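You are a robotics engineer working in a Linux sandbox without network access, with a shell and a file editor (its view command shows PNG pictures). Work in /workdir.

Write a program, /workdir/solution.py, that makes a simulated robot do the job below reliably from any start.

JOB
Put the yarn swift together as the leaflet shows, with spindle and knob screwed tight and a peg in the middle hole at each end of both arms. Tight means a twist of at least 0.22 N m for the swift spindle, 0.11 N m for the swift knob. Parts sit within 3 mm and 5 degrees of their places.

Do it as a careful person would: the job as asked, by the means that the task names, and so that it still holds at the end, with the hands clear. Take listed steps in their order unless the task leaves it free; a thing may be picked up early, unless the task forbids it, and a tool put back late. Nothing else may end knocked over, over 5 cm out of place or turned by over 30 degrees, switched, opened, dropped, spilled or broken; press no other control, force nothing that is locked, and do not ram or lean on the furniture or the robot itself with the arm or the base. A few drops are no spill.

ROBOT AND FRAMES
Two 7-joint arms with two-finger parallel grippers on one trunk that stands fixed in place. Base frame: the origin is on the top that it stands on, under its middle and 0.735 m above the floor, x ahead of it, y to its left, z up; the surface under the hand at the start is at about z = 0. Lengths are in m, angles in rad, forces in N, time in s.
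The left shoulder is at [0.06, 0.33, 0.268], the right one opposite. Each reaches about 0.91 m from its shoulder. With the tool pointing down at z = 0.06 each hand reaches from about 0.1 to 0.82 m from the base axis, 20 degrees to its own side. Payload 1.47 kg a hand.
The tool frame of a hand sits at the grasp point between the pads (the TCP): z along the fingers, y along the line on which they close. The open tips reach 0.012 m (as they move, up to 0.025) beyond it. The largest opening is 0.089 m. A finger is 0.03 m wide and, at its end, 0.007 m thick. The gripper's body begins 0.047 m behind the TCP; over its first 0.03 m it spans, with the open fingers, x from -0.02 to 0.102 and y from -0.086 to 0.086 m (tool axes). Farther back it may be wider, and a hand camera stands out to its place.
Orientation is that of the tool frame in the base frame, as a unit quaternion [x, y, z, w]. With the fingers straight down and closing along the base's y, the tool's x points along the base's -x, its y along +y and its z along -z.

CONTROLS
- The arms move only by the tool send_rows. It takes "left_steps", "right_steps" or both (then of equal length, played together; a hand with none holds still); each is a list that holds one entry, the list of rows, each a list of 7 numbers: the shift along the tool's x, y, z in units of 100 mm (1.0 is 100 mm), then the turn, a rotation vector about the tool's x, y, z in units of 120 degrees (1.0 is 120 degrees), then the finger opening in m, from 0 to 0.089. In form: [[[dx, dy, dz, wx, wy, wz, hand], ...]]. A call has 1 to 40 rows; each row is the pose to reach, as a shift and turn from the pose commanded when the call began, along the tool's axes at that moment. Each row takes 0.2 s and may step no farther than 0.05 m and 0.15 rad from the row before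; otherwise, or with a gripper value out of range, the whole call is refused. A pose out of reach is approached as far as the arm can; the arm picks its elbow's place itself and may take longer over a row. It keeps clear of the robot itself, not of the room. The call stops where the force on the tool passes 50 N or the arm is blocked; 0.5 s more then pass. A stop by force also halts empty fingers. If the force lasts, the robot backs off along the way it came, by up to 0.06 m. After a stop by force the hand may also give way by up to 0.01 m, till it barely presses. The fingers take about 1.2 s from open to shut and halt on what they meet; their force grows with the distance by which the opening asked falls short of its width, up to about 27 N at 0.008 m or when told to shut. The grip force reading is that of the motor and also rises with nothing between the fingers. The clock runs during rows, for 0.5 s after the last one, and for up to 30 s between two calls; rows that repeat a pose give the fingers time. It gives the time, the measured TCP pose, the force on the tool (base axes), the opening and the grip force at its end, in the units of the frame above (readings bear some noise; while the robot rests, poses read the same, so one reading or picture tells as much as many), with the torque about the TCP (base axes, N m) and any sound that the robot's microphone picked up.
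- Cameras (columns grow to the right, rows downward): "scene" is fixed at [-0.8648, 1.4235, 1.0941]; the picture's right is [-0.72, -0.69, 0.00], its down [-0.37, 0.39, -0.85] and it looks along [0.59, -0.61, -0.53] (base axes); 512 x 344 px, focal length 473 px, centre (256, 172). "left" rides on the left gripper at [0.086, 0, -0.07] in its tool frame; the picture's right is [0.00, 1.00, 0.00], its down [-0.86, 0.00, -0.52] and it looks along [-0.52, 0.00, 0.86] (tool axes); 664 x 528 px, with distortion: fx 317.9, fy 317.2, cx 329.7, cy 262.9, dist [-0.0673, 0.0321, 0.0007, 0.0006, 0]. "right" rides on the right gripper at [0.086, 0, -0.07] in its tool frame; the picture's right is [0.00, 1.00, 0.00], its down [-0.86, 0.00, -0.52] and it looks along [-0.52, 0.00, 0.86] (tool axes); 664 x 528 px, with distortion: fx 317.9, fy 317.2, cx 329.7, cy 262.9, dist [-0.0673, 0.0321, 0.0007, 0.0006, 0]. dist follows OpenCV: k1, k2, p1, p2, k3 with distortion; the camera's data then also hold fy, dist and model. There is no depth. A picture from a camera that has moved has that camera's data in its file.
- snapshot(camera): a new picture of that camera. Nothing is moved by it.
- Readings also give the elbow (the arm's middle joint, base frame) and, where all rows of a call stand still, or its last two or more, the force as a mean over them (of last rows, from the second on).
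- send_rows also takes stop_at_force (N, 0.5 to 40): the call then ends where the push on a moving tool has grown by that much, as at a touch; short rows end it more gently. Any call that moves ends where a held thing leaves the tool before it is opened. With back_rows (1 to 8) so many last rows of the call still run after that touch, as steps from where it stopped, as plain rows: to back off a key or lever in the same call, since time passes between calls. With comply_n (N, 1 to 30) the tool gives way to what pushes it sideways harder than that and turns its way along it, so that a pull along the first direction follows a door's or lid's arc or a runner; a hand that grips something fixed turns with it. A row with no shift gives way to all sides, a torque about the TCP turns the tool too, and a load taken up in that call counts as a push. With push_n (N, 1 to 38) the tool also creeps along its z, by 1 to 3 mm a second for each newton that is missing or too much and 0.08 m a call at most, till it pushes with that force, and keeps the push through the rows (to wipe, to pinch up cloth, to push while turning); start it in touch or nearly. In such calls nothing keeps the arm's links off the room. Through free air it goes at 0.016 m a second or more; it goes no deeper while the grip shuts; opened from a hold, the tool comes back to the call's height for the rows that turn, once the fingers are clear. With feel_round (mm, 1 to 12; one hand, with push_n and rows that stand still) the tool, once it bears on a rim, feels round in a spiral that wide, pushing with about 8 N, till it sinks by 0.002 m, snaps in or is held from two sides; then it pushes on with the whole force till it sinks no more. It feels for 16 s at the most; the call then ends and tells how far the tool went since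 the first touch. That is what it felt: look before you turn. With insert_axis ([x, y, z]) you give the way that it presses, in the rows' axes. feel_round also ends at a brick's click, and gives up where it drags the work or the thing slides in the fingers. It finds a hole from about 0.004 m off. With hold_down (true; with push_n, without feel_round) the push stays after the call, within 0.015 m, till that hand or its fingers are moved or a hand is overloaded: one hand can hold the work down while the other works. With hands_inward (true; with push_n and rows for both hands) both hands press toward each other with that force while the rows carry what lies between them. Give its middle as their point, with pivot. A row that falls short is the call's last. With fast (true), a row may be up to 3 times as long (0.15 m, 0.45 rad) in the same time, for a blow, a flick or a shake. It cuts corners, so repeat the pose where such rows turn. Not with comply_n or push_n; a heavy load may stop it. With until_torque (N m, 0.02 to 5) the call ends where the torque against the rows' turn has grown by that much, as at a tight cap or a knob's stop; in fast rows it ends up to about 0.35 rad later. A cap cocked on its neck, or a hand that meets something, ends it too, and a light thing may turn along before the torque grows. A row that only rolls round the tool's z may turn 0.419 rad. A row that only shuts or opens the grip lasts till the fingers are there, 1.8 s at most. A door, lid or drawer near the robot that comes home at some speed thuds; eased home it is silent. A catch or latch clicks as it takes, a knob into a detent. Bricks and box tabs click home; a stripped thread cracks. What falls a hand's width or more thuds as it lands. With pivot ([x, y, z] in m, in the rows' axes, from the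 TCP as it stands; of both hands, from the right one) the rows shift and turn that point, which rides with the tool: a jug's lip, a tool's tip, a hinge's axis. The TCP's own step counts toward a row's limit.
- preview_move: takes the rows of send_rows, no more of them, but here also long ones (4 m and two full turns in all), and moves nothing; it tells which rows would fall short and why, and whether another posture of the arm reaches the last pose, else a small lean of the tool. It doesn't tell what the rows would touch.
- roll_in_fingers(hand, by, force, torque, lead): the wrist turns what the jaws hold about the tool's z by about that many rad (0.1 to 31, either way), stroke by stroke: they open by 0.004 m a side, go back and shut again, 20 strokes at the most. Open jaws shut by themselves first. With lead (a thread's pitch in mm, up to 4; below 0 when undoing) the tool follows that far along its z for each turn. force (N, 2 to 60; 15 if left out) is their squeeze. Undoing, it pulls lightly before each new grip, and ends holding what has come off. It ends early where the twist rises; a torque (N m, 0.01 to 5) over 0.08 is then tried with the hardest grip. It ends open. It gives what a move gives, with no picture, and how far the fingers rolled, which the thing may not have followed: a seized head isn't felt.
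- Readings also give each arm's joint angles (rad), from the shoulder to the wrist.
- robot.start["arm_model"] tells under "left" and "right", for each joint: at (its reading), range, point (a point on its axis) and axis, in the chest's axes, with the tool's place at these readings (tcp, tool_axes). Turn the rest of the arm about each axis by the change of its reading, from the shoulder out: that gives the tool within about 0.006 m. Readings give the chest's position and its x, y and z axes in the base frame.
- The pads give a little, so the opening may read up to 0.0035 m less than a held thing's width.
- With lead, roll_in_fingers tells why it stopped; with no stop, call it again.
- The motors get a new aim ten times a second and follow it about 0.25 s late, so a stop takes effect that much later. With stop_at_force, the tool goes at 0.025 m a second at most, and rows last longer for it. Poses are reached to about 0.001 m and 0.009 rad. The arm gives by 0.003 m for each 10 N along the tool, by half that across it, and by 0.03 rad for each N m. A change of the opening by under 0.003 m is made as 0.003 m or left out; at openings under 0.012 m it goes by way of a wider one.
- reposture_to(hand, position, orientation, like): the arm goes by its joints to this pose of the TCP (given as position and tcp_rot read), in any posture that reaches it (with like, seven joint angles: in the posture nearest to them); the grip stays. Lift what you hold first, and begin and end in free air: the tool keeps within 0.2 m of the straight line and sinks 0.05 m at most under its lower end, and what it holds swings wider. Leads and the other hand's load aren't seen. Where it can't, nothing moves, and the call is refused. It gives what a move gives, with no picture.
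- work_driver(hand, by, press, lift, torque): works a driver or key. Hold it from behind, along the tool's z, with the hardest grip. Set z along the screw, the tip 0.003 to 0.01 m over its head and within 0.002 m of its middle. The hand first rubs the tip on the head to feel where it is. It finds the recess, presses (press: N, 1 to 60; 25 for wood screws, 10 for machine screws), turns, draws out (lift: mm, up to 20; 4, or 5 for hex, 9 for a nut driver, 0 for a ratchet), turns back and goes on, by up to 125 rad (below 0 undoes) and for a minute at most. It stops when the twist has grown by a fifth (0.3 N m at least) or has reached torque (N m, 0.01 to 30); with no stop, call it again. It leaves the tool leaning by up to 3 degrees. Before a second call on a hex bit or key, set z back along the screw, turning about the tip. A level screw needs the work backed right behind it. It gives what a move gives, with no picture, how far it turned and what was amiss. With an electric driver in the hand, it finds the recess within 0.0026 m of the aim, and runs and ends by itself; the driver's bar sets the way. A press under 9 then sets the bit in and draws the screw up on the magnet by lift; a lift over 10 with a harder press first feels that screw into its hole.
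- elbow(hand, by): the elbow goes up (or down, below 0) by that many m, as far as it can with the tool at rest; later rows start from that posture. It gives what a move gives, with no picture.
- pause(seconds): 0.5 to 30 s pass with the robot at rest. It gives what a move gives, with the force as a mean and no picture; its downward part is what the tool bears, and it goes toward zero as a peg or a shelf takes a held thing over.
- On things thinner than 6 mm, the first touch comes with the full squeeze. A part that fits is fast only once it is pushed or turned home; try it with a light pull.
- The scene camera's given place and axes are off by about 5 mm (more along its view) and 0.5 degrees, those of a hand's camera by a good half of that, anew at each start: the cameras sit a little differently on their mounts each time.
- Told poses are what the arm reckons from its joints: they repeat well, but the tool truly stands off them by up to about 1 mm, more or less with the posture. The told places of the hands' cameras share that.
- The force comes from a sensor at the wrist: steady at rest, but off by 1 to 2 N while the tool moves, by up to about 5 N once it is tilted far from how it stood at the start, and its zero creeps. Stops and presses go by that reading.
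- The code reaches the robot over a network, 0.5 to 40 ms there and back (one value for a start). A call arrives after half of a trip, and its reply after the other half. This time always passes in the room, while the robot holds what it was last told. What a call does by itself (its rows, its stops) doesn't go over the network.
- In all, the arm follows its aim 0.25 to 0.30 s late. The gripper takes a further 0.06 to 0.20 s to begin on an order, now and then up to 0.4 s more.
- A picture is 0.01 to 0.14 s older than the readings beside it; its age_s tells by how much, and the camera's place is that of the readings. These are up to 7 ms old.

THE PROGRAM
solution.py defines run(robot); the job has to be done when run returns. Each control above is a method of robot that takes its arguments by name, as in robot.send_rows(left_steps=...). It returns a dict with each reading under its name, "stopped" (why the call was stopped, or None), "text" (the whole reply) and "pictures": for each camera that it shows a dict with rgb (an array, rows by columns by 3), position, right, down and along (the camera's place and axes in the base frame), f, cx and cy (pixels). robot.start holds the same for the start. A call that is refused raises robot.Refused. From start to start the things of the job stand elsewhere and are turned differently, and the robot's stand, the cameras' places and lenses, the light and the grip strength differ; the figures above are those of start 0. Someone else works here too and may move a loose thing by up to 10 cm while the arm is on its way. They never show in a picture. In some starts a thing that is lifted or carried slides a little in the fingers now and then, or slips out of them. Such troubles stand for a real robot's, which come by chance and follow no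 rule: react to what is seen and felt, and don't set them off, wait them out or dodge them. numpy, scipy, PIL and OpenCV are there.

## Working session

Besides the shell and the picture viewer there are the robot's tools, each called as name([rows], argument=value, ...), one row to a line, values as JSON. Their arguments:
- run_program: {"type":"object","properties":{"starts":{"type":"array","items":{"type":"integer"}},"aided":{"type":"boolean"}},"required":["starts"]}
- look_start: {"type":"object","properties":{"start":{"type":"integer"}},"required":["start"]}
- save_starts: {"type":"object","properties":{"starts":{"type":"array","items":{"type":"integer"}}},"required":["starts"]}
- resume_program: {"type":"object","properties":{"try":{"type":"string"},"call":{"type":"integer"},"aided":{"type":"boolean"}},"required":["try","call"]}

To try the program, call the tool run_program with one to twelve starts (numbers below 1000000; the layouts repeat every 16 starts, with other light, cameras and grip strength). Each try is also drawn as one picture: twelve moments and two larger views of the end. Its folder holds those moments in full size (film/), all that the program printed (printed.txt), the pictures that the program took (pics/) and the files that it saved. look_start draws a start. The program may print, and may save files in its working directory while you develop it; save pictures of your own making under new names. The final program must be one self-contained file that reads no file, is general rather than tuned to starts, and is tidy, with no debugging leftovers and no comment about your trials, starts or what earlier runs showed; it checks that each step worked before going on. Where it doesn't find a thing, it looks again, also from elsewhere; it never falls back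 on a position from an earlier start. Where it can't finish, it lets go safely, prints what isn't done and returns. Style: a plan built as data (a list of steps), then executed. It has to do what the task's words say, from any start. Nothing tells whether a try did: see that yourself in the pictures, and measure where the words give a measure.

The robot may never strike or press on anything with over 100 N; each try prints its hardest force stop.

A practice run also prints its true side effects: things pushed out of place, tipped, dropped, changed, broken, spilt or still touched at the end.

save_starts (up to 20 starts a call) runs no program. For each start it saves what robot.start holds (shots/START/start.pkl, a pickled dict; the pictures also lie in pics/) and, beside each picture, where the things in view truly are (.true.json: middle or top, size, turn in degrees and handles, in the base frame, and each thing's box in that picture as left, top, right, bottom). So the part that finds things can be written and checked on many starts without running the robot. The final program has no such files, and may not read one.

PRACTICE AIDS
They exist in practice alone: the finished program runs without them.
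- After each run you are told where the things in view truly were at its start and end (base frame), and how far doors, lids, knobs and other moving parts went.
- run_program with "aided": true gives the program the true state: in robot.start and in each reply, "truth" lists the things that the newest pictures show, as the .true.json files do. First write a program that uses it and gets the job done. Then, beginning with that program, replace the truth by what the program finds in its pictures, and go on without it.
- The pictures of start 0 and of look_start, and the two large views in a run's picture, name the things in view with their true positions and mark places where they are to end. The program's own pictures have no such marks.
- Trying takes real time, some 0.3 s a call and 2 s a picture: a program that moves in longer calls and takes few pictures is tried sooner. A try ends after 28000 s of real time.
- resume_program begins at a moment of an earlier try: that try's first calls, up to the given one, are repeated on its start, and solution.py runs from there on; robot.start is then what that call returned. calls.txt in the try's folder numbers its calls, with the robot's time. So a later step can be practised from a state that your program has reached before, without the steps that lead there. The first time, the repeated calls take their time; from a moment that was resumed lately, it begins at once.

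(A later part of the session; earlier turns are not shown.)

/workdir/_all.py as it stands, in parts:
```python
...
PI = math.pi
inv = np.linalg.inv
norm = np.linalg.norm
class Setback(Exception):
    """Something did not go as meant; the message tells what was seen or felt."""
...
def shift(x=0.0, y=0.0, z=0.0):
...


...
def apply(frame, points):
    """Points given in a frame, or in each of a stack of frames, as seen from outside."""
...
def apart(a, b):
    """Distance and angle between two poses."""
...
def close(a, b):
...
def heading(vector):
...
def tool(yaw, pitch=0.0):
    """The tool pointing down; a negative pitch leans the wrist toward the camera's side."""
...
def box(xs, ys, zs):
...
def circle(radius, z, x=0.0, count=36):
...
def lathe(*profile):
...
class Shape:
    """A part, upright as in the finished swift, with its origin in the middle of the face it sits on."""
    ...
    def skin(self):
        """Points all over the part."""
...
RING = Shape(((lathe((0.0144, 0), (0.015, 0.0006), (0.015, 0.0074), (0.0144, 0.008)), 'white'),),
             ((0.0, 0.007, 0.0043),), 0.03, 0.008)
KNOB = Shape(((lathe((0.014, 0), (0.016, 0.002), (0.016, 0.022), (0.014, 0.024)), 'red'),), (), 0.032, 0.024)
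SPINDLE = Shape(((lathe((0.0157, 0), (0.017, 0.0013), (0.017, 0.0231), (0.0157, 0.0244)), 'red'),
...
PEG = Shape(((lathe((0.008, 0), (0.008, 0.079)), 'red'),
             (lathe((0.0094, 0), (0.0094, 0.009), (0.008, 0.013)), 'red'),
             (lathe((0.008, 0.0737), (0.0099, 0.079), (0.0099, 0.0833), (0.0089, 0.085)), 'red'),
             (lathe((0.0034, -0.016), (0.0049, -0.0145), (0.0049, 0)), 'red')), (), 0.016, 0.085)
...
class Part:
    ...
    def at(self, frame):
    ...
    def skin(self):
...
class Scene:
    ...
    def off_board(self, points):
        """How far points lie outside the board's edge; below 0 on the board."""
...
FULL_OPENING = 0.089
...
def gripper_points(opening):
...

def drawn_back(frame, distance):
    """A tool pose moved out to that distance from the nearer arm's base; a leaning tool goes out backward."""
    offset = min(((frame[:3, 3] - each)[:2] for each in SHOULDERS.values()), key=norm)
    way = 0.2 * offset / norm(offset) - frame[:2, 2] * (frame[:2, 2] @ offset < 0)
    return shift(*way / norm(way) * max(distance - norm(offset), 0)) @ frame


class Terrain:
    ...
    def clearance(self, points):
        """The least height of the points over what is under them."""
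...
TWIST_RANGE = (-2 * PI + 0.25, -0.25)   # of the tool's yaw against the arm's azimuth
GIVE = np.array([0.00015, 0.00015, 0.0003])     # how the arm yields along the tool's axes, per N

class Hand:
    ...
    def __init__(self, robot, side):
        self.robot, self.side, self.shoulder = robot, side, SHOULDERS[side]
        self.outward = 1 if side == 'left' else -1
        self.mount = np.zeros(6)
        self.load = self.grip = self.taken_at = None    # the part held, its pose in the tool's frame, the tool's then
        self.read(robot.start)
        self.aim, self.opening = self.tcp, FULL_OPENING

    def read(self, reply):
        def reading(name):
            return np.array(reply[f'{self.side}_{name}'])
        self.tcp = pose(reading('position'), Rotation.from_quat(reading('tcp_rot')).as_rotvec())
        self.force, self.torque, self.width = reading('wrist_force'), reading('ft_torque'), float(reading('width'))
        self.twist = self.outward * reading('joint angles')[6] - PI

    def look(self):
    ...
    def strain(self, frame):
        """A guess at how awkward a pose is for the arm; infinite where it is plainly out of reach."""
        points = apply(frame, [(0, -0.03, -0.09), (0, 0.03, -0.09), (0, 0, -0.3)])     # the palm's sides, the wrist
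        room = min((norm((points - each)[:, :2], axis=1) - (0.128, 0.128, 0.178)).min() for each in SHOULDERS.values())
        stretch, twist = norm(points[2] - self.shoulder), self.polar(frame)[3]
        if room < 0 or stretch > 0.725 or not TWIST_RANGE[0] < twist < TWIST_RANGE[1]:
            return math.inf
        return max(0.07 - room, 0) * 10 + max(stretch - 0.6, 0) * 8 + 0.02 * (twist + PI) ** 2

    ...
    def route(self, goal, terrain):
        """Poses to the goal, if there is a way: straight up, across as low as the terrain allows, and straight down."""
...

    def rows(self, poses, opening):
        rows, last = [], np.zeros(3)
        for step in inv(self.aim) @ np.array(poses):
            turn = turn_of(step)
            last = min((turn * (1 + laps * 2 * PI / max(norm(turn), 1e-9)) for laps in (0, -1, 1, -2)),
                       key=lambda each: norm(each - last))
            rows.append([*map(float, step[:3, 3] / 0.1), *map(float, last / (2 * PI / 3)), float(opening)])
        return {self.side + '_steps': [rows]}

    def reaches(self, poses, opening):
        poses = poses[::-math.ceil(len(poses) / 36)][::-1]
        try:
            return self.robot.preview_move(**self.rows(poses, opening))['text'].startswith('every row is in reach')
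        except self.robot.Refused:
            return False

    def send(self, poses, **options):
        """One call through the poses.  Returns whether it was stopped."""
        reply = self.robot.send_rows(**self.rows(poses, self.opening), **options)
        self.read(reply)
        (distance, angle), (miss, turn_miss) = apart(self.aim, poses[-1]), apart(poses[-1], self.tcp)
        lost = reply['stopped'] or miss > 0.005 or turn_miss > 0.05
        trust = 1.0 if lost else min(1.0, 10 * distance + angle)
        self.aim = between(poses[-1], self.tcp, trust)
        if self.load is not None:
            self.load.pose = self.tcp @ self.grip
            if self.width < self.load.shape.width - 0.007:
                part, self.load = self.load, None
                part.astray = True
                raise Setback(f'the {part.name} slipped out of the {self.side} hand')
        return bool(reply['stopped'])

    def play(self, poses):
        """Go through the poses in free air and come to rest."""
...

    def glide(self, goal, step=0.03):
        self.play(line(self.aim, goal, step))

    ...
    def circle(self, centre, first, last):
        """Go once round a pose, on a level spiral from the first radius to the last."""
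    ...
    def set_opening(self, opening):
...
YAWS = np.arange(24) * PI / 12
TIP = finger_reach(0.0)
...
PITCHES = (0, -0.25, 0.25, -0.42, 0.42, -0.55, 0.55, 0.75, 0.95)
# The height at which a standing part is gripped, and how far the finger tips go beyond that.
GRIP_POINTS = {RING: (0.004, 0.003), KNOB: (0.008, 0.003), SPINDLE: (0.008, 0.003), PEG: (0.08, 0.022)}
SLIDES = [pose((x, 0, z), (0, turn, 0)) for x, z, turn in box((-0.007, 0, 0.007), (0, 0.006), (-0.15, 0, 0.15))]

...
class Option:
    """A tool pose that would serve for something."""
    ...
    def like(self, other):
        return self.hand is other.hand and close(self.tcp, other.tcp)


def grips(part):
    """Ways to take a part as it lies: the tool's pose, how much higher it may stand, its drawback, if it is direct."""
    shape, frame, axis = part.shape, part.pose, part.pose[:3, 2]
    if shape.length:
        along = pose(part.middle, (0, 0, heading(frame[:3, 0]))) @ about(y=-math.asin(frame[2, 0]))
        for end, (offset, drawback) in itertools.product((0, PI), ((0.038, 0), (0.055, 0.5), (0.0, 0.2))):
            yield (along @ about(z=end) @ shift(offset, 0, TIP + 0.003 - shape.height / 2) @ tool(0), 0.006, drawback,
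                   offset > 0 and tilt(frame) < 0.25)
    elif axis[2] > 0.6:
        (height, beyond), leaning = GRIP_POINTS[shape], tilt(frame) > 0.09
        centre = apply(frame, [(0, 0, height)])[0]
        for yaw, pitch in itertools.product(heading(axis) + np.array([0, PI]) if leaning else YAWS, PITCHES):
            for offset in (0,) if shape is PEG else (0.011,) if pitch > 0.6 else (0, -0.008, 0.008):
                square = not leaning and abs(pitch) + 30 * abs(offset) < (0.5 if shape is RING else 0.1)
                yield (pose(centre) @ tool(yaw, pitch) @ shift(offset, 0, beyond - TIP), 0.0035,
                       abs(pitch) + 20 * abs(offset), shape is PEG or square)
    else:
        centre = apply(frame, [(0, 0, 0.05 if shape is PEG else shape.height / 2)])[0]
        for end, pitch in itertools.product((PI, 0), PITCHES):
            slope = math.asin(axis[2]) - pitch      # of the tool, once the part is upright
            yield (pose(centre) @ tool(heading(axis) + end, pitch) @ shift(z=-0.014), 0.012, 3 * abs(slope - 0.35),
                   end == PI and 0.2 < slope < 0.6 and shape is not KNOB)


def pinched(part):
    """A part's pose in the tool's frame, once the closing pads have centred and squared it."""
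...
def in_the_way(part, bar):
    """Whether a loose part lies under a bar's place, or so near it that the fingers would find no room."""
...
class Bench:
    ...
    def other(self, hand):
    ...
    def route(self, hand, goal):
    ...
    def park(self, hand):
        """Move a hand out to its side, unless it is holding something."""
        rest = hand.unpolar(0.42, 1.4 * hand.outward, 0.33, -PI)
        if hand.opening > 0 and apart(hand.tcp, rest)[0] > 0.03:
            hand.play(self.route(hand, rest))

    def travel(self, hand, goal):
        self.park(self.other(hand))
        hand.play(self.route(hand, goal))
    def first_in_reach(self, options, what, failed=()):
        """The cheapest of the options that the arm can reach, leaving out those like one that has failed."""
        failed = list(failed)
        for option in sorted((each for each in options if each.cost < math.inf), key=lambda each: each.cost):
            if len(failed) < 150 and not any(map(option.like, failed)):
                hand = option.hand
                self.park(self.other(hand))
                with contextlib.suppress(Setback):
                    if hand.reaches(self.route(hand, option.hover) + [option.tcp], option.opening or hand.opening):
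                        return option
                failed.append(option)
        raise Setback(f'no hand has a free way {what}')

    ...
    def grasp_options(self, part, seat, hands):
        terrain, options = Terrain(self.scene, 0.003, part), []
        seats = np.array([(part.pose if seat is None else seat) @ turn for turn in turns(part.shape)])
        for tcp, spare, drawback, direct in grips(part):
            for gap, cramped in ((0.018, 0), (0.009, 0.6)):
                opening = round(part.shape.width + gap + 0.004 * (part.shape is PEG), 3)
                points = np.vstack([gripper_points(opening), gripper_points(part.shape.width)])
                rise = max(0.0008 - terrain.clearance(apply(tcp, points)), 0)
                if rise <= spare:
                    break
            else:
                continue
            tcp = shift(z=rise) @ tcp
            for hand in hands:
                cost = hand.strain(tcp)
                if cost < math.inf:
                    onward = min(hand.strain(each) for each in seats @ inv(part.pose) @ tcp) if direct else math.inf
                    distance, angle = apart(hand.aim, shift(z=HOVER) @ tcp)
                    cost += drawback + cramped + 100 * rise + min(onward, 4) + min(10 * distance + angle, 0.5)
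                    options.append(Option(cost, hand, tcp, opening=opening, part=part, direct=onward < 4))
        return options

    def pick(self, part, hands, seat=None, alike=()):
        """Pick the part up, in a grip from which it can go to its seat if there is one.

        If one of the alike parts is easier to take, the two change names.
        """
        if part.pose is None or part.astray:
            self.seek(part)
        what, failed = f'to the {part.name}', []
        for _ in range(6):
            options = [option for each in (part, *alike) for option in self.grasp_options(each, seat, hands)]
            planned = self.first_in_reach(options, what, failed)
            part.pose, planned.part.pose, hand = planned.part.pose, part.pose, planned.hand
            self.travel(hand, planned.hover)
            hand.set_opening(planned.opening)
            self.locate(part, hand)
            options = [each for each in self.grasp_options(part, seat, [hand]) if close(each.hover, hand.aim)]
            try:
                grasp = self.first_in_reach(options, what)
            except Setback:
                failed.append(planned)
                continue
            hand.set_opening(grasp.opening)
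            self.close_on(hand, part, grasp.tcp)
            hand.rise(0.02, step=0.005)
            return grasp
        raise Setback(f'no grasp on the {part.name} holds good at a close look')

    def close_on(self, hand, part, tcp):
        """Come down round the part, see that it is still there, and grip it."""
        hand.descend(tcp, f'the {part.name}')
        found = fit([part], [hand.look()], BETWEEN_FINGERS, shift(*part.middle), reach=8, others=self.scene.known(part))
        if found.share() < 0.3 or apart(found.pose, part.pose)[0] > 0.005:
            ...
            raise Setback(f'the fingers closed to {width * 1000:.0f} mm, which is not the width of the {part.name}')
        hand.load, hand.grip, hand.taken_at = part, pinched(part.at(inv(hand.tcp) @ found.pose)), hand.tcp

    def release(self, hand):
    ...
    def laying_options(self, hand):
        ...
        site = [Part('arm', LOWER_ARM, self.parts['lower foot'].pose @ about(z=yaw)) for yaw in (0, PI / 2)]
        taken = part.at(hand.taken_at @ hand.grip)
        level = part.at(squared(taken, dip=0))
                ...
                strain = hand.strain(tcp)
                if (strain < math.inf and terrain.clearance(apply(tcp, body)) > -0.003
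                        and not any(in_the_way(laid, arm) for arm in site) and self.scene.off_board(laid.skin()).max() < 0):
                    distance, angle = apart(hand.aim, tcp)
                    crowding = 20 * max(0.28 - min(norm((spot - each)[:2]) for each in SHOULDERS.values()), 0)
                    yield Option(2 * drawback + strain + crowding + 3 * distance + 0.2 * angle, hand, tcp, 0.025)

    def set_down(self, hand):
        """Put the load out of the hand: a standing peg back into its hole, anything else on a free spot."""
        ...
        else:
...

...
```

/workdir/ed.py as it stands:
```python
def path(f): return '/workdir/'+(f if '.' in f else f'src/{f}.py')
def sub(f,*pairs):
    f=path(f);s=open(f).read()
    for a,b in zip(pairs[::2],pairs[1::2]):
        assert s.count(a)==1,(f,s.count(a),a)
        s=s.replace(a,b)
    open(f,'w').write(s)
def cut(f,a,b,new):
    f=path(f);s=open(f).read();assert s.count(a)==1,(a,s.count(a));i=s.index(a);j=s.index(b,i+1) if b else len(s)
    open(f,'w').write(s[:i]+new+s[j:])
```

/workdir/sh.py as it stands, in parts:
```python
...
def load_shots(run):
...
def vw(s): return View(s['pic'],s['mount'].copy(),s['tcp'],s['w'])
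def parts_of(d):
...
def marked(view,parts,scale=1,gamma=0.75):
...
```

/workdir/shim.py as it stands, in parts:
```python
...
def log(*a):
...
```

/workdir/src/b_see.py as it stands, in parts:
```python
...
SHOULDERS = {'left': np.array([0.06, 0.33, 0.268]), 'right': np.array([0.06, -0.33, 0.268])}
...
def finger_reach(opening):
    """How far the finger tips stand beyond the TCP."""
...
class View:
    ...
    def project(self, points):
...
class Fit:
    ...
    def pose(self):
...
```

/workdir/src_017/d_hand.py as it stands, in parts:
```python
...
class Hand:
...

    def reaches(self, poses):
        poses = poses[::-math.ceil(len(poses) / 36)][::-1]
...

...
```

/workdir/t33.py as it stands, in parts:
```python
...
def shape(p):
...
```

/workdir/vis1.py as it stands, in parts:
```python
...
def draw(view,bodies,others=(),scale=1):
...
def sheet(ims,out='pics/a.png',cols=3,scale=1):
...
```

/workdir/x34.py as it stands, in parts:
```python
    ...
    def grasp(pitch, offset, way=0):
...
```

```bash
cd /workdir && cat mock.py t31.py t32.py; cat x34.py 2>/dev/null
```

```text
"""kinematic dry run of the plan on the 16 layouts, without pictures"""
from dev import *
import _all,json,traceback
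V=int(__import__('os').environ.get('V',0))
def layout(s):
    T={}
    for cam in ['scene','left','right']:
        for x in json.load(open(f'shots/{s}/pics/000_{cam}.true.json'))['things']: T[(x['name'],tuple(x['centre']))]=x
    t=list(T.values());g=lambda k:[x for x in t if k in x['name']]
    bx,by,_=g('board')[0]['centre'];P={'board':pose((bx,by,0),(0,0,-PI/2)),'lower foot':pose((bx,by,.009),(0,0,-PI/2)),'block':pose((bx-.09,by+.25,.009)),'rack':pose((bx,by-.332,.009),(0,0,PI/2))}
    def at(x,h,tl=0):
        return pose(x['centre'],(0,-np.radians(x['tilt']) if tl else 0,0))@about(z=np.radians(x['yaw']))@shift(z=-h/2)
    for k in range(4): P[f'peg {k+1}']=pose((bx,by-.26-.048*k,.027))
    for x in g('swift arm'): P['upper arm' if x['tilt']>90 else 'lower arm']=at(x,.018)
    P['upper foot']=at(g('upper swift')[0],.022) if g('upper swift') else pose((bx-.06,by+.42,.009),(0,0,1.3))
    P['knob']=at(g('knob')[0],.024,1) if g('knob') else pose((bx-.095,by-.3,.009))
    r=[at(x,.008,1) for x in g('ring')]+[pose((bx-.12,by+.33,.009)),pose((bx-.1,by+.4,.009))]
    P['lower ring'],P['upper ring']=r[:2]
    x=g('spindle')[0] if g('spindle') else dict(centre=[bx-.08,by+.12,.026],yaw=0)
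    P['spindle']=pose(x['centre'],(0,0,np.radians(x['yaw']+90+(0 if s%2 else 180))))@about(y=PI/2)@shift(z=-.026) if 0 else pose(x['centre'],(0,0,np.radians(x['yaw'])))@about(y=PI/2)@shift(z=-.026)
    return P
class Mock:
    class Refused(Exception): pass
    def __init__(s,k):
        s.start=pickle.load(open(f'shots/{k}/start.pkl','rb'));s.r=dict(s.start);s.t=0;s.n=0;s.strokes=0;s.job=None;s.target=None
    def preview_move(s,**kw): return {'text':'every row is in reach'}
    def send_rows(s,**kw):
        side='left' if 'left_steps' in kw else 'right';rows=np.array(kw[side+'_steps'][0]);h=getattr(s.job,side);assert 1<=len(rows)<=40
        last=np.zeros(7);tw=h.twist;stopped=None
        if kw.get('until_torque',0)>0.2: stopped='torque'
        elif kw.get('push_n')==7:
            s.strokes+=1
            if s.strokes%7==0: stopped='torque'
        if kw.get('stop_at_force')==2: stopped='force'
        for r in rows:
            d,a=apart(pose(last[:3]*.1,last[3:6]*2*PI/3),pose(r[:3]*.1,r[3:6]*2*PI/3));pure=norm((r-last)[:5])<1e-6
            assert d<=.05 and a<=(.419 if pure else .15),('row too long',d,a);last=r
            T=h.aim@pose(r[:3]*.1,r[3:6]*2*PI/3);tw=h.polar(T,tw)[3];assert -2*PI+.1<tw<-.1 or s.n<6,('twist',tw)
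        s.t+=len(rows)*.2+.5;s.n+=1
        s.r[side+'_position']=T[:3,3];s.r[side+'_tcp_rot']=Rotation.from_matrix(T[:3,:3]).as_quat();j=list(s.r[side+'_joint angles']);j[6]=(tw+PI)*h.outward;s.r[side+'_joint angles']=j
        w=rows[-1,6]
        if w==0:
            if h.opening==0 and h.width<0.036 and h.width>0.01 and getattr(h,'shut',0): w=h.width
            else:
                tip=apply(T,[(0,0,.02)])[0];w=min(s.job.scene.known(),key=lambda p:np.abs(apply(inv(p.pose),[tip])[0]-apply(inv(p.pose),[tip])[0].clip(p.shape.corners.min(0),p.shape.corners.max(0))).sum()+(p.shape is RACK)).shape.width
            h.shut=1
        else: h.shut=0
        s.r[side+'_width']=w;s.r['stopped']=stopped;return dict(s.r)
class FF(Fit):
    quality=1.0
    def share(s,*a,**k): return 1.0
Fit.share=FF.share
_all.fit=lambda parts,*a,**k:FF(parts,None)
_all.measure=lambda part,*a,**k:FF([part.at(part.pose)],None)
Hand.look=lambda s:None
def feel(s,hand,step,*a):
    floor=(hand.tcp-hand.load.pose+s.seat(step))[2,3]+step.rest
    hand.glide(shift(z=floor-hand.aim[2,3])@hand.aim)
    o=s.other(hand)
    if o.opening==0:
        A=apply(hand.tcp,gripper_points(0.03));B=apply(o.tcp,gripper_points(0.03))
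        from scipy.spatial import cKDTree
        out.append('[%s gap %.0f]'%(o.side[0].upper(),1000*cKDTree(A).query(B)[0].min()))
    return True
for x in _all.PLAN:
    if x.enter is Job.feel_in: x.enter=feel
Job.feel_in=Job.steer_in=feel
def stock(s,step):
    s.left.robot.job=s;s.scene.board=Part('board',BOARD,P['board'])
    for n,p in s.parts.items(): p.pose=P.get(n)
    s.parts['lower foot'].base=s.scene.board;s.home=P['lower foot']
_all.PLAN[0].action=stock
cg=Bench.pick
def cg2(s,part,*a):
    t0=time.time();g=cg(s,part,*a);pl=g.hand.polar(g.tcp)
    out.append('%s:%s%s%s%s'%(part.name.replace('lower ','l').replace('upper ','u'),g.hand.side[0].upper(),'' if g.direct else '*','/%.1f'%norm(pl[4:]) if norm(pl[4:])>.1 else '','' if time.time()-t0<3 else '(%.0fs)'%(time.time()-t0)))
    if V: print(part.name,g.hand.side,pl,g.opening,g.direct)
    return g
Bench.pick=cg2
for k in map(int,sys.argv[1:]) if sys.argv[1:] else range(16):
    P=layout(k);R=Mock(k);out=[];t0=time.time()
    try: _all.run(R)
    except Exception: traceback.print_exc()
    print(k,' '.join(out),'| %d calls %.0fs cpu %.0f'%(R.n,R.t,time.time()-t0),flush=True)
from st import *
for run in ('032_start39','032_start47'):
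    J=job_at(run,9);p=J.parts['upper ring'];seat=J.seat(PLAN[9])
    print(run,p.middle,{n:q.middle.round(3).tolist() for n,q in J.parts.items() if n in('block',) and q.pose is not None})
    O=sorted(J.grasp_options(p,seat,J.hands),key=lambda o:o.cost);print(len(O))
    for o in O[:40]:
        try: r=len(J.route(o.hand,o.hover))
        except Setback: r=None
        print(o.hand.side[0],'%.2f'%o.cost,o.hand.polar(o.tcp).round(2),o.opening,r)
from sh import *
import re
out=[]
for d in sorted(glob.glob('runs/032_*'))+sorted(glob.glob('runs/020_*')):
    L=open(d+'/log.txt').read().split('\n');S=None;cur=None
    for l in L:
        m=re.search(r'shot (\d+)',l)
        if m: cur=int(m.group(1))
        m=re.match(r"\s+!? ?(locate|close_on|sight_load|in_place) ",l)
        if m:
            if S is None: S=pickle.load(open(d+'/shots.pkl','rb'))
            if cur>=len(S): continue
            s=S[cur];name=s['load'] if m.group(1)=='sight_load' else (re.search(r"\('([^']*)'",l) or [0,None])[1]
            if name and (name=='knob' or m.group(1)=='sight_load'): out.append(dict(s,run=d[5:],i=cur,kind=m.group(1),name=name))
pickle.dump(out,open('/tmp/loads.pkl','wb'));print(len(out),sum(o['name']=='knob' for o in out))
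def experiment(J):
    h = J.left; S = SHOULDERS['left']; R = h.robot
    ring = min((p for p in J.parts.values() if p.shape is RING and p.pose is not None), key=lambda p: norm((p.middle - S)[:2]))
    az = heading(ring.middle - S); log('ring', ring.middle)
    def grasp(pitch, offset, way=0):
        tcp = pose(ring.middle) @ tool(az + way + PI * (pitch < 0), pitch) @ shift(offset, 0, 0.003 - TIP)
        low = apply(tcp, gripper_points(0.03))[:, 2].min()
        return shift(z=max(0, ring.pose[2, 3] + 0.0008 - low)) @ tcp
    G = [(-0.42, -0.008, 0), (-0.55, -0.008, 0), (-0.55, -0.008, 0.13), (-0.55, -0.008, -0.13), (0.75, 0.011, 0.27), (0.95, 0.011, 0.27), (0.95, 0.011, -0.27)]
    for actual in (0.048, 0.07, 0.089):
        h.set_opening(actual)
        for g in G:
            tcp = grasp(*g)
            for rowed in (0.048, 0.089):
                try: poses = J.route(h, shift(z=0.05) @ tcp) + [tcp]
                except Setback: log('PV', actual, rowed, g, 'noroute'); continue
                near = norm((apply(tcp, gripper_points(actual)) - S)[:, :2], axis=1).min()
                log('PV', actual, rowed, g, 'near %.1f' % (near * 1000), h.reaches(poses, rowed))
    for g in G[1:]:
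        tcp = grasp(*g)
        if Terrain(J.scene, 0.003, ring).clearance(apply(tcp, np.vstack([gripper_points(0.089), gripper_points(0.03)]))) < 0: log('terrain', g); continue
        if not h.reaches(J.route(h, shift(z=0.05) @ tcp) + [tcp], 0.089): continue
        log('TRY', g)
        J.travel(h, shift(z=0.05) @ tcp); J.locate(ring, h); tcp = grasp(*g)
        J.close_on(h, ring, tcp); h.send([h.aim] * 3); h.look()
        for name, poses in dict(up=[shift(z=0.02) @ h.aim], back=[h.aim @ shift(z=-0.02), h.aim @ shift(z=-0.05)], out=[shift(0.03 * math.cos(az), 0.03 * math.sin(az), 0.01) @ h.aim]).items():
            log('PV', name, h.reaches(poses, 0))
        h.send(line(h.aim, shift(z=0.02) @ h.aim, 0.005)); h.look()
        J.set_down(h)
        break
```

```bash
cd /workdir && grep -n "shot 11[2-6] " runs/032_start36/log.txt; grep -n "shot 9[6-9] " runs/032_start41/log.txt; cat dev.py | head -40; cat _all.py | head
```

```text
870:      #568 shot 112 right
881:      #578 shot 113 left
885:      #581 shot 114 left
889:      #583 shot 115 right
901:      #593 shot 116 right
749:      #498 shot 96 right
758:      #506 shot 97 left
762:      #509 shot 98 left
766:      #511 shot 99 right
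import sys,pickle,glob,time
import numpy as np
def load(*names):
    g={}
    src=''.join(open(f).read()+'\n\n' for f in sorted(glob.glob('/workdir/src/*.py')) if not names or f.split('/')[-1][0] in names)
    open('/workdir/_all.py','w').write(src)
load()
from _all import *
np.set_printoptions(precision=4,suppress=True,linewidth=170)
def ypr(T): return Rotation.from_matrix(T[:3,:3]).as_euler('ZYX',degrees=True)
def view_of(s,mount):
    if 'tcp' in s: T=s['tcp']
    else: T=np.eye(4);T[:3,:3]=s['R'];T[:3,3]=s['p']
    return View(s['pic'],mount,T,s['w'])
def draw(view,parts,scale=1,others=(),gamma=1.0):
    im=(255*(view.image.clip(0,255)/255)**gamma).astype(np.uint8)
    e=(view.free^cv2.erode(view.free,np.ones((3,3),np.uint8))).astype(bool);im[e]=(0,255,255)
    im=cv2.resize(im,None,fx=scale,fy=scale,interpolation=cv2.INTER_CUBIC)
    S=[silhouettes(view,p) for p in parts]
    for k,p in enumerate(parts):
        o=outline(view,p,S[k],[s for j,g in enumerate(S) if j!=k for s in g]+[s for q in others for s in silhouettes(view,q)])
        if o:
            for u in view.project(o[0]): cv2.circle(im,tuple(((u+0.5)*scale-0.5).round().astype(int)),0 if scale<2 else 1,(0,0,255) if p.shape is not BOARD else (255,0,255),-1)
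    return im
def crop(view,parts,at,r=60,k=4,**kw):
    u,v=view.project(np.array(at)).round().astype(int);im=draw(view,parts,k,**kw);u=min(max(u,r),664-r);v=min(max(v,r),528-r)
    return im[(v-r)*k:(v+r)*k,(u-r)*k:(u+r)*k]
def sheet(ims,out='/workdir/pics/a.png',cols=3,scale=1):
    from PIL import Image
    h=max(i.shape[0] for i in ims);w=max(i.shape[1] for i in ims);W=np.zeros((h*((len(ims)+cols-1)//cols),w*cols,3),np.uint8)
    for k,i in enumerate(ims): W[h*(k//cols):h*(k//cols)+i.shape[0],w*(k%cols):w*(k%cols)+i.shape[1]]=i
    if scale!=1: W=cv2.resize(W,None,fx=scale,fy=scale,interpolation=cv2.INTER_AREA)
    Image.fromarray(W).save(out)
"""Put the yarn swift together.

The hand cameras find the parts and measure them by fitting their known outlines to the pictures.
Grasps and paths are checked against a height map of what was seen, and every fit is made by feel.
PLAN, at the end of the file, lists the steps; run() carries them out.  Units: m, rad, N, N m.
"""
import contextlib
import functools
import itertools
import math
```

```bash
cd /workdir && W=170 python lg.py 032_start36 562 600 all | cut -c1-170; echo; W=170 python lg.py 032_start41 497 516 all
```

```text
 #562 1195s send r n19 [338.8 -353.1 160.7] w33.6 F [0. -0.6 0. ] T [0.08 0. -0.01]
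 #563 1196s send r n1 [338.8 -353.1 160.7] w37.6 F [0. -0.6 -0.2] T [0.09 0. -0.01]
  #564 shot 111 right  locate (peg 4, q1.00, (340.1 -353.6 26.9 y-3.2), err [0.1 0.4 -0.6] y-90 t0)
 first_in_reach to the peg 4: R [0.28, -0.08, 0.11, -3.06, 0.0, 0.0] c0.04 0.038 
 #566 1198s send r n3 [340.8 -353. 160.6] w37.6 F [-0.1 -0.7 -0.1] T [0.1 -0.01 -0.02]
 #567 1201s send r n13 {saf5} [341. -353.1 109.8] w37.6 F [0. -0.5 0.1] T [0.07 0. -0.01]
  #568 shot 112 right  #569 1203s send r n1 [340.8 -353.1 109.6] w19.6 F [0.1 -0.3 0.1] T [0.07 0.01 -0.01]
 close_on (peg 4, sh1.00, (339.5 -353.8 26.5 y-3.1), err [-0.4 0.2 -1. ] y-90 t1, grip, (-1.1 -0.0 83.1 y3.6 t180.0))
 #570 1205s send r n6 [340.9 -353.7 129.8] w19.6 F [0. -0.5 -0.2] T [0.07 0. -0.02]
 first_in_reach to the place of the peg 4: R [0.57, 0.73, 0.16, -2.25, -0.0, 0.0] c0.24 
 #572 1209s send r n20 [482.5 52.7 211. ] w19.2 F [0. -0.8 -0.2] T [0.11 -0.01 -0.02]
 first_in_reach to hold the peg 3: L [0.31, -1.12, 0.16, -3.07, 0.0, 0.0] c0.50 0.038 
 #574 1215s send l n22 [321.8 129.6 318.7] w34.0 F [0.3 1.4 -0.3] T [-0.18 0.04 -0.01]
 #575 1220s send l n22 [194.2 51.5 227. ] w34.0 F [0.6 0.6 0.3] T [-0.06 0.08 -0.01]
 #576 1222s send l n5 [193.7 51.3 213.9] w34.0 F [0. 0.6 -0.5] T [-0.07 0. 0. ]
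 #577 1223s send l n1 [193.7 51.3 213.8] w38.0 F [0.3 1. -0.2] T [-0.13 0.05 0. ]
  #578 shot 113 left  sight_swift (sh0.60, [(lfoot, 0.11, (340.1 52.7 9.0 y-86.8)), (larm, 0.84, (340.1 52.7 63.4 y-89.9)), (uarm, 0.68, (340.1 52.7 63.4 y0.1))], err [-0
 #579 1244s send l n3 [195.5 52.8 214. ] w38.0 F [0. 0.9 -0.2] T [-0.12 0.01 0.01]
 #580 1248s send l n13 {saf5} [195.4 52.8 163.8] w38.0 F [-0.1 1.1 -0.5] T [-0.13 -0.02 0.01]
  #581 shot 114 left  #582 1249s send l n1 [195.4 52.8 163.8] w19.2 F [-0.4 1.1 -0.3] T [-0.13 -0.08 0.01]
 close_on (peg 3, sh0.56, (195.5 52.1 81.4 y0.0), err [0.5 0.1 0.9] y0 t0, grip, (0.8 0.0 82.4 y-59.9 t179.9))
 hold_peg (left, ([-0.4, 1.1, -0.3]))
  #583 shot 115 right  ! sight_load the peg 4 is not seen in the fingers as it was taken
 !! the peg 4 is not seen in the fingers as it was taken
 #584 1252s send l n1 [195.4 52.8 163.8] w32.8 F [-0.3 1.1 -0.7] T [-0.14 -0.05 0.01]
 #585 1254s send l n5 [195.2 53.2 214.1] w32.8 F [-0.3 0.8 -0.7] T [-0.1 -0.04 0. ]
 #586 1259s send l n22 [275. 92.3 320. ] w32.8 F [-0.1 0.5 -1. ] T [-0.04 0. 0.02]
 #587 1264s send l n22 [202.8 716. 327.3] w32.8 F [-0.2 0.9 -0.8] T [-0.09 -0.03 0. ]
 #588 1266s send l n5 [131.3 743.2 330.4] w32.8 F [0.3 0.7 -0.8] T [-0.07 0.05 0.01]
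 #589 1270s send r n20 [341.2 -354.4 134.8] w19.2 F [-0.1 -1.3 -0.2] T [-0.08 0.05 -0.01]
 #590 1272s send r n17 {saf3} [341.8 -354.4 123.4] w19.2 F [0.5 -2. 0.5] T [-0.07 -0.04 0. ] @8 : TOUCH
 #591 1274s send r n1 [341. -353.6 123.4] w32.8 F [0.2 -0.6 -0.3] T [0.09 0.03 -0.01]
 #592 1275s send r n5 [341.4 -354.4 173.7] w32.8 F [0. -0.6 -0.2] T [0.09 0. -0.02]
  #593 shot 116 right  search (peg 4, None)
 #594 1284s send r n9 [358. -416.1 260.1] w32.8 F [0.1 -0.5 -0.3] T [0.07 0.01 -0.01]
  #595 shot 117 right  #596 1287s send r n13 [368.7 -293.8 259.8] w32.8 F [0.2 -0.7 -0.1] T [0.1 0.02 -0.01]
  #597 shot 118 right  search (peg 4, None)
 #598 1302s send r n20 [129.9 -743. 329.5] w32.8 F [0.1 -0.6 -0.1] T [0.08 0.02 -0.01]
 #599 1304s send l n7 [181.8 603.5 330.4] w32.8 F [-0.3 1.2 -0.6] T [-0.15 -0.05 -0.01]
  #600 shot 119 left 

 #497 1017s send r n13 {saf5} [340.9 -255.8 110.4] w38.0 F [-0.4 0.2 0.3] T [-0.04 -0.04 0.01]
  #498 shot 96 right  #499 1019s send r n1 [340.8 -255.9 110.4] w19.5 F [-0.5 0.1 0.3] T [-0.05 -0.04 0.02]
 close_on (peg 2, sh0.90, (340.3 -255.7 26.6 y-0.4), err [0.3 0.3 -0.9] y-90 t0, grip, (-0.1 0.0 83.8 y15.8 t179.8))
 #500 1020s send r n7 [340.3 -256.3 130. ] w19.5 F [-0.7 0.1 0.3] T [-0.03 -0.08 0.01]
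 first_in_reach to the place of the peg 2: R [0.4, 0.79, 0.17, -3.91, 0.0, 0.0] c0.04 
 #502 1024s send r n15 [343. -43.9 211.3] w19.1 F [-0.5 0.1 0.4] T [-0.02 -0.03 0.02]
 first_in_reach to hold the peg 1: L [0.29, -0.29, 0.16, -3.11, 0.0, 0.0] c0.50 0.038 
 #504 1030s send l n22 [338.7 247.5 212.8] w34.0 F [0.4 -0.1 0.3] T [0.02 0.06 0.02]
 #505 1031s send l n1 [338.7 247.5 212.7] w38.0 F [0.3 -0.1 0.2] T [0.02 0.05 0.02]
  #506 shot 97 left  sight_swift (sh0.83, [(lfoot, 0.64, (340.6 101.1 9.0 y-88.7)), (larm, 0.99, (340.6 101.1 63.4 y-89.4)), (uarm, 0.89, (340.6 101.1 63.4 y0.9))], err [0.6 0.1 0. ] y-89 t0
 #507 1033s send l n3 [339.9 246.1 212.7] w38.0 F [0.5 0. 0.3] T [0. 0.08 0.02]
 #508 1036s send l n13 {saf5} [339.3 245.5 164.3] w38.0 F [0.4 0. 0.3] T [0.01 0.06 0.02]
  #509 shot 98 left  #510 1038s send l n1 [339.3 245.5 164.3] w19.5 F [0.4 -0.3 0.3] T [0.03 0.06 0.03]
 close_on (peg 1, sh0.99, (339.2 245.5 80.8 y-89.4), err [0.3 -0.5 0.3] y-34 t0, grip, (-0.1 -0.0 83.5 y74.1 t179.9))
 hold_peg (left, ([0.4, -0.3, 0.3]))
  #511 shot 99 right  ! sight_load the peg 2 is not seen in the fingers as it was taken
 !! the peg 2 is not seen in the fingers as it was taken
 #512 1041s send l n1 [339.3 245.5 164.3] w34.0 F [0.4 -0.2 0.3] T [0.03 0.06 0.02]
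 #513 1042s send l n5 [338.9 245.5 214.6] w34.0 F [0.5 -0.1 0.1] T [0.02 0.07 0.02]
 #514 1048s send l n22 [130.6 743.7 329.9] w33.6 F [0.4 -0.3 0.4] T [0.04 0.05 0.01]
 #515 1051s send r n15 [342.7 -255.3 138.4] w19.1 F [-0.8 0.9 10. ] T [-0.01 -0.02 0. ]
 #516 1052s send r n18 {saf3} [343.1 -255.6 138.2] w19.1 F [-0.3 0.2 1.4] T [-0.04 -0.05 0.02] @3 : TOUCH
```

```bash
cd /workdir && python - <<'E'
from sh import *
ims=[]
for run,idx in (('032_start36',(112,115)),('032_start41',(96,99))):
    S=load_shots(run)
    for i in idx:
        s=S[i];v=vw(s);P=parts_of(s.get('after',s['before']))
        ims.append(marked(v,list(P.values()))[130:528,130:530])
sheet(ims,cols=2)
E
```

```text
(no output)
```

View /workdir/pics/a.png

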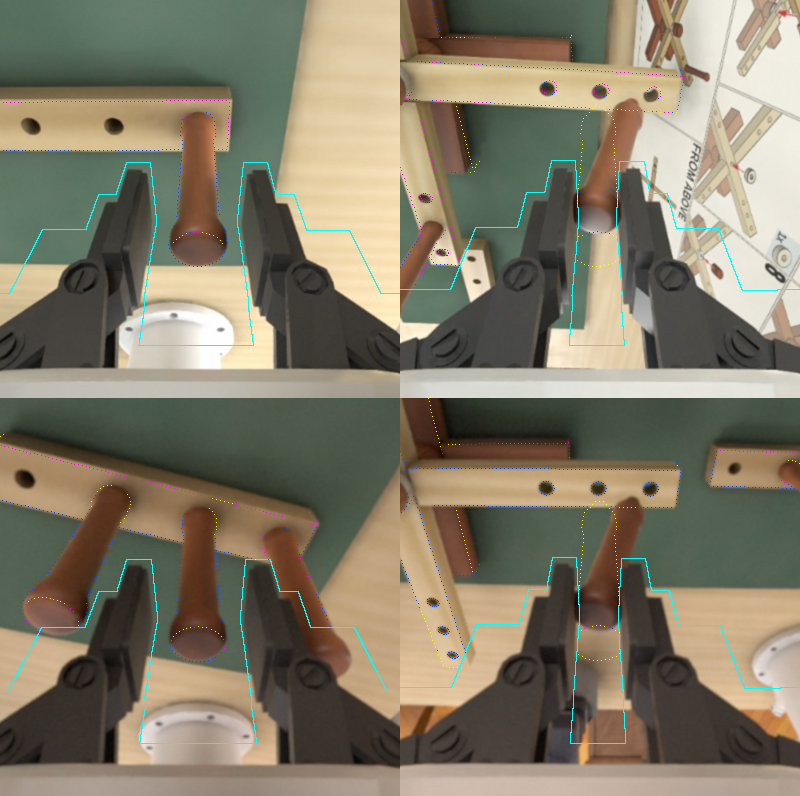

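```bash
cd /workdir && grep -h "^PV\|^TRY\|^ring\|^terrain" runs/034_start39/log.txt | awk '!/0.089 \(.*near/ || /^PV 0.089/' | head -40; echo; grep -h "^PV\|^TRY\|^ring" runs/033_start47/log.txt | cut -c1-150 | head -40; python - <<'E'
from sh import *
S=load_shots('032_start41');s=S[96];v=vw(s);k=3
im=draw(v,[],k,gamma=0.55)
for d in (0,0.01,0.02,0.03,0.035,0.04):
    for side in (-1,1):
        p=v.project(apply(s['tcp'],[(x,side*s['w']/2,finger_reach(s['w'])-d) for x in (-0.015,0.015)]))
        for u in p: cv2.circle(im,tuple(((u+.5)*k).round().astype(int)),2,(255,0,0),-1)
sheet([im[280*k:480*k,220*k:440*k]],cols=1)
E
```

```text
ring [0.1584 0.3344 0.013 ]
PV 0.048 0.048 (-0.42, -0.008, 0) near 77.2 False
PV 0.048 0.048 (-0.55, -0.008, 0) near 81.9 False
PV 0.048 0.048 (-0.55, -0.008, 0.13) near 78.2 False
PV 0.048 0.048 (-0.55, -0.008, -0.13) near 78.2 False
PV 0.048 0.048 (0.75, 0.011, 0.27) near 59.7 False
PV 0.048 0.048 (0.95, 0.011, 0.27) near 78.9 False
PV 0.048 0.048 (0.95, 0.011, -0.27) near 78.9 False
PV 0.07 0.048 (-0.42, -0.008, 0) near 77.2 True
PV 0.07 0.048 (-0.55, -0.008, 0) near 87.9 True
PV 0.07 0.048 (-0.55, -0.008, 0.13) near 82.8 True
PV 0.07 0.048 (-0.55, -0.008, -0.13) near 82.8 True
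PV 0.07 0.048 (0.75, 0.011, 0.27) near 59.7 False
PV 0.07 0.048 (0.95, 0.011, 0.27) near 83.0 True
PV 0.07 0.048 (0.95, 0.011, -0.27) near 83.0 True
PV 0.089 0.048 (-0.42, -0.008, 0) near 77.2 True
PV 0.089 0.089 (-0.42, -0.008, 0) near 77.2 True
PV 0.089 0.048 (-0.55, -0.008, 0) near 92.6 True
PV 0.089 0.089 (-0.55, -0.008, 0) near 92.6 True
PV 0.089 0.048 (-0.55, -0.008, 0.13) near 89.0 True
PV 0.089 0.089 (-0.55, -0.008, 0.13) near 89.0 True
PV 0.089 0.048 (-0.55, -0.008, -0.13) near 89.0 True
PV 0.089 0.089 (-0.55, -0.008, -0.13) near 89.0 True
PV 0.089 0.048 (0.75, 0.011, 0.27) near 59.7 True
PV 0.089 0.089 (0.75, 0.011, 0.27) near 59.7 True
PV 0.089 0.048 (0.95, 0.011, 0.27) near 85.6 True
PV 0.089 0.089 (0.95, 0.011, 0.27) near 85.6 True
PV 0.089 0.048 (0.95, 0.011, -0.27) near 85.6 True
PV 0.089 0.089 (0.95, 0.011, -0.27) near 85.6 True
TRY (-0.55, -0.008, 0)
PV up False
PV back True
PV out True
```

View /workdir/pics/a.png

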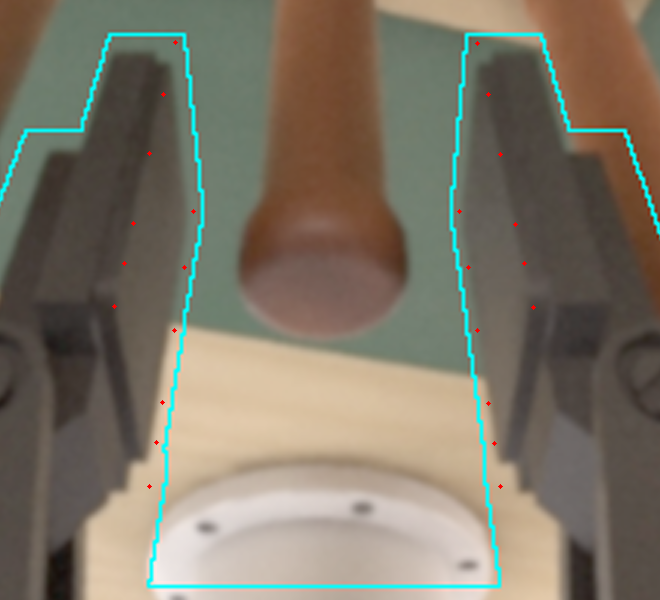

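```bash
cd /workdir && python - <<'E'
from ed import *
sub('a_geom',"KNOB = Shape(((lathe((0.014, 0), (0.016, 0.002), (0.016, 0.022), (0.014, 0.024)), 'red'),), (), 0.032, 0.024)",
"""KNOB = Shape(((lathe((0.0135, 0), (0.0161, 0.0005), (0.0161, 0.02), (0.007, 0.0232), (0, 0.024)), 'red'),),
             (), 0.032, 0.024)""")
sub('d_hand',
"""def drawn_back(frame, distance):""",
'''def from_bases(points):
    """How far points lie from the axis of the nearer arm's base."""
    return np.min([norm((points - each)[..., :2], axis=-1) for each in SHOULDERS.values()], axis=0)


def drawn_back(frame, distance):''',
"""        room = min((norm((points - each)[:, :2], axis=1) - (0.128, 0.128, 0.178)).min() for each in SHOULDERS.values())
""","""        room = (from_bases(points) - (0.128, 0.128, 0.178)).min()
""",
"""        self.load = self.grip = self.taken_at = None    # the part held, its pose in the tool's frame, the tool's then
""","""        self.load = self.grip = self.source = None  # the part held, its pose in the tool's frame, and where it lay
""",
"""        self.twist = self.outward * reading('joint angles')[6] - PI
""","""        joints = reading('joint angles')
        self.twist, self.skewed = self.outward * joints[6] - PI, abs(joints[2]) > 0.8
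""",
"""GIVE = np""","""ELBOW_UP = [-1.4, -0.25, 0.0, 2.0, 0.0, 1.4, 0.0]   # the joints of a parked arm
GIVE = np""",
"""    def glide(self, goal, step=0.03):""",
'''    def straighten(self):
        """Bring the elbow of the parked arm back up."""
        turn = Rotation.from_matrix(self.aim[:3, :3]).as_quat()
        self.read(self.robot.reposture_to(hand=self.side, position=self.aim[:3, 3].tolist(), orientation=turn.tolist(),
                                          like=ELBOW_UP))
        self.aim = self.tcp

    def glide(self, goal, step=0.03):''')
sub('e_work',
"PEG: (0.08, 0.022)}","PEG: (0.08, 0.029)}",
"(0, 0.006), (-0.15, 0, 0.15))]","(0, 0.007, 0.014), (-0.15, 0, 0.15))]",
"return self.hand is other.hand and close(self.tcp, other.tcp)","return self.hand is other.hand and self.opening == other.opening and close(self.tcp, other.tcp)",
"""        for yaw, pitch in itertools.product(heading(axis) + np.array([0, PI]) if leaning else YAWS, PITCHES):
            for offset in (0,) if shape is PEG else (0.011,) if pitch > 0.6 else (0, -0.008, 0.008):
                square = not leaning and abs(pitch) + 30 * abs(offset) < (0.5 if shape is RING else 0.1)
                yield (pose(centre) @ tool(yaw, pitch) @ shift(offset, 0, beyond - TIP), 0.0035,
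                       abs(pitch) + 20 * abs(offset), shape is PEG or square)
""","""        yaws = heading(axis) + YAWS[::12] if leaning else heading(off_base(centre)) + YAWS
        for yaw, pitch in itertools.product(yaws, PITCHES):
            for offset in (0,) if shape is PEG else (0.011,) if pitch > 0.6 else (0, -0.004, -0.008, 0.008):
                square = not leaning and (abs(pitch) < 0.3 if shape is RING else pitch == offset == 0)
                yield (pose(centre) @ tool(yaw, pitch) @ shift(offset, 0, beyond - TIP), 0.0075 if pitch < -0.5 else 0.0035,
                       abs(pitch) + 20 * abs(offset), shape is PEG or square)
""",
"""            hand.play(self.route(hand, rest))
""","""            hand.play(self.route(hand, rest))
            if hand.skewed:
                hand.straighten()
""",
"""crowding = 20 * max(0.28 - min(norm((spot - each)[:2]) for each in SHOULDERS.values()), 0)""",
"""crowding = 20 * max(0.28 - from_bases(spot), 0)""",
"""        hand.load, hand.grip, hand.taken_at = part, pinched(part.at(inv(hand.tcp) @ found.pose)), hand.tcp
""","""        hand.load, hand.grip = part, pinched(part.at(inv(hand.tcp) @ found.pose))
        hand.source = hand.tcp @ hand.grip
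""",
"taken = part.at(hand.taken_at @ hand.grip)","taken = part.at(hand.source)",
"""            hand.rise(0.02, step=0.005)
            return grasp
""","""            if grasp.opening == FULL_OPENING:       # shut fingers this near a base may only move away from it
                hand.glide(hand.aim @ shift(z=-0.045), step=0.05)
            else:
                hand.rise(0.02, step=0.005)
            return grasp
""")
sub('d_hand','''def from_bases(points):
    """How far points lie from the axis of the nearer arm's base."""
    return np.min([norm((points - each)[..., :2], axis=-1) for each in SHOULDERS.values()], axis=0)
''','''def off_base(points):
    """The level way to points from the axis of the nearer arm's base."""
    return (points - np.where(points[..., 1:2] > 0, SHOULDERS['left'], SHOULDERS['right']))[..., :2]
''',"offset = min(((frame[:3, 3] - each)[:2] for each in SHOULDERS.values()), key=norm)","offset = off_base(frame[:3, 3])",
"room = (from_bases(points) - (0.128, 0.128, 0.178)).min()","room = (norm(off_base(points), axis=1) - (0.128, 0.128, 0.178)).min()")
cut('e_work','''        failed = list(failed)
''','''        raise Setback(f'no hand has a free way {what}')''','''        options = [each for each in options if each.cost < math.inf and not any(map(each.like, failed))]
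        for option in sorted(options, key=lambda each: each.cost)[:150]:
            hand = option.hand
            self.park(self.other(hand))
            if option.opening == FULL_OPENING != hand.opening:      # a preview goes by the fingers as they stand
                if not close(hand.aim, option.hover):
                    self.park(hand)
                hand.set_opening(FULL_OPENING)
            with contextlib.suppress(Setback):
                if hand.reaches(self.route(hand, option.hover) + [option.tcp]):
                    return option
''')
sub('d_hand',"def reaches(self, poses, opening):","def reaches(self, poses):","**self.rows(poses, opening))","**self.rows(poses))","**self.rows(poses, self.opening)","**self.rows(poses)",
"def rows(self, poses, opening):","def rows(self, poses):","float(opening)])","float(self.opening)])")
cut('e_work','''            for gap, cramped in''','''                    break
            else:''','''            for gap, keep_out, cramped in OPENINGS:
                opening = min(round(part.shape.width + gap + 0.004 * (part.shape is PEG), 3), FULL_OPENING)
                points = np.vstack([gripper_points(each) for each in np.linspace(opening, part.shape.width, 3)])
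                tips = apply(tcp, box((-0.015, 0.015), (-opening / 2, opening / 2), (finger_reach(opening),)))
                rise = max(0.0008 - terrain.clearance(apply(tcp, points)), 0)
                if rise <= spare and norm(off_base(tips), axis=1).min() > keep_out:
''')
sub('e_work',"SLIDES = [","""# How much wider than a part the fingers open, how near to an arm's base that lets them go, and the drawback.
OPENINGS = ((0.018, 0.085, 0.0), (0.009, 0.085, 0.6), (FULL_OPENING, 0.074, 1.2))
SLIDES = [""")
cut('e_work','''                if (strain < math.inf and terrain.clearance''','''    def set_down''','''                if strain < math.inf and terrain.clearance(apply(tcp, body)) > -0.003:
                    distance, angle = apart(hand.aim, tcp)
                    awkward = (20 * max(0.28 - norm(off_base(spot)), 0) + 5 * any(in_the_way(laid, arm) for arm in site)
                               + 3 * (self.scene.off_board(laid.skin()).max() > 0))
                    yield Option(2 * drawback + strain + awkward + 3 * distance + 0.2 * angle, hand, tcp, 0.025)

''')
E
grep -n "taken_at" src/* shim.py st.py; python - <<'E'
import re
s=open('/workdir/runs/032_start45/log.txt').read().split('\n')
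i=next(k for k,l in enumerate(s) if 'STEP 1 ' in l)
print('\n'.join(l[:200] for l in s[i:i+75] if not re.match(r'\s+#\d+ \d+s',l)))
E
```

```text
src/e_work.py:332:        if part.shape is PEG and tilt(hand.taken_at @ hand.grip) < 0.6:
src/e_work.py:333:            spot = Option(0, hand, hand.taken_at, 0.025)
shim.py:116:                         hands=[dict(mount=h.mount, aim=h.aim, opening=h.opening, grip=h.grip, taken_at=h.taken_at, load=h.load and h.load.name) for h in s.hands]), open('state_%s.pkl' % k, 'wb'))
=== STEP 1 call 46
=== put upper foot
    first_in_reach to the upper foot: L [0.22, -1.2, 0.04, -3.69, 0.02, 0.04] c1.17 0.05  0.2s
      #53 shot 18 left
    locate ('upper foot', 'q0.91', '(133.1 68.9 5.1 y79.6 t10.3)', 'err [-0.9 -0.4 -1.1] true [0.132, 0.069, 0.017] y-100 t10') 0.5s
    first_in_reach to the upper foot: L [0.22, -1.2, 0.04, -3.69, 0.03, 0.05] c0.66 0.05  0.0s
      #57 shot 19 left
    close_on ('upper foot', 'sh0.93', '(133.2 68.2 5.7 y79.7 t10.3)', 'err [-0.8 -1.  -3.5] true [0.132, 0.069, 0.02] y-100 t2', 'grip', '(55.7 -0.0 27.2 y-180.0 t179.7)') 0.3s
    first_in_reach to the place of the upper foot: L [0.37, -1.08, 0.04, -2.06, -0.0, 0.0] c0.20   0.1s
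  !! the upper foot slipped out of the left hand
      #65 shot 20 left
      #67 shot 21 left
    sight_swift ('sh0.97', [('lower foot', '0.97', '(290.3 -0.9 9.0 y-90.1 t0.0)')], 'err [ 0.3 -0.9  0. ] true [0.29, 0.0, 0.02] y-90 t0') 0.3s
=== STEP 1r1 call 67
=== put upper foot
      #69 shot 22 left
      #71 shot 23 left
    search ('upper foot', ('q0.99', '(131.8 61.3 5.3 y82.3 t11.4)', 'err [-0.4  0.1 -0.9] true [0.13, 0.061, 0.017] y-97 t11')) 1.3s
    first_in_reach to the upper foot: L [0.23, -1.23, 0.04, -3.62, 0.02, 0.04] c1.12 0.05  0.0s
      #75 shot 24 left
    locate ('upper foot', 'q0.88', '(131.8 61.6 3.3 y82.3 t12.5)', 'err [-0.6  0.3 -3. ] true [0.13, 0.061, 0.017] y-97 t11') 0.5s
  ! first_in_reach no hand has a free way to the upper foot
    first_in_reach to the upper foot: R [0.4, 1.4, 0.04, -3.1, 0.0, -0.06] c5.14 0.05 INDIRECT 0.2s
      #82 shot 25 right
    locate ('upper foot', 'q0.97', '(131.8 61.0 5.4 y82.7 t10.7)', 'err [-0.2 -0.1 -0.8] true [0.13, 0.061, 0.017] y-97 t11') 0.4s
    first_in_reach to the upper foot: R [0.4, 1.39, 0.04, -3.09, 0.0, -0.03] c4.44 0.05 INDIRECT 0.0s
      #86 shot 26 right
    close_on ('upper foot', 'sh0.83', '(132.0 60.6 6.3 y82.7 t10.7)', 'err [-1.  -0.5  0.1] true [0.131, 0.061, 0.017] y-97 t11', 'grip', '(-0.1 0.0 29.3 y0.0 t179.7)') 0.2s
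  ! first_in_reach no hand has a free way to set the upper foot down
  ! set_down no hand has a free way to set the upper foot down
  !! no hand has a free way to set the upper foot down
  ! first_in_reach no hand has a free way to set the upper foot down
  ! set_down no hand has a free way to set the upper foot down
  ! first_in_reach no hand has a free way to set the upper foot down
  ! set_down no hand has a free way to set the upper foot down
  ! first_in_reach no hand has a free way to set the upper foot down
  ! set_down no hand has a free way to set the upper foot down
=== STEP 21 call 93
```

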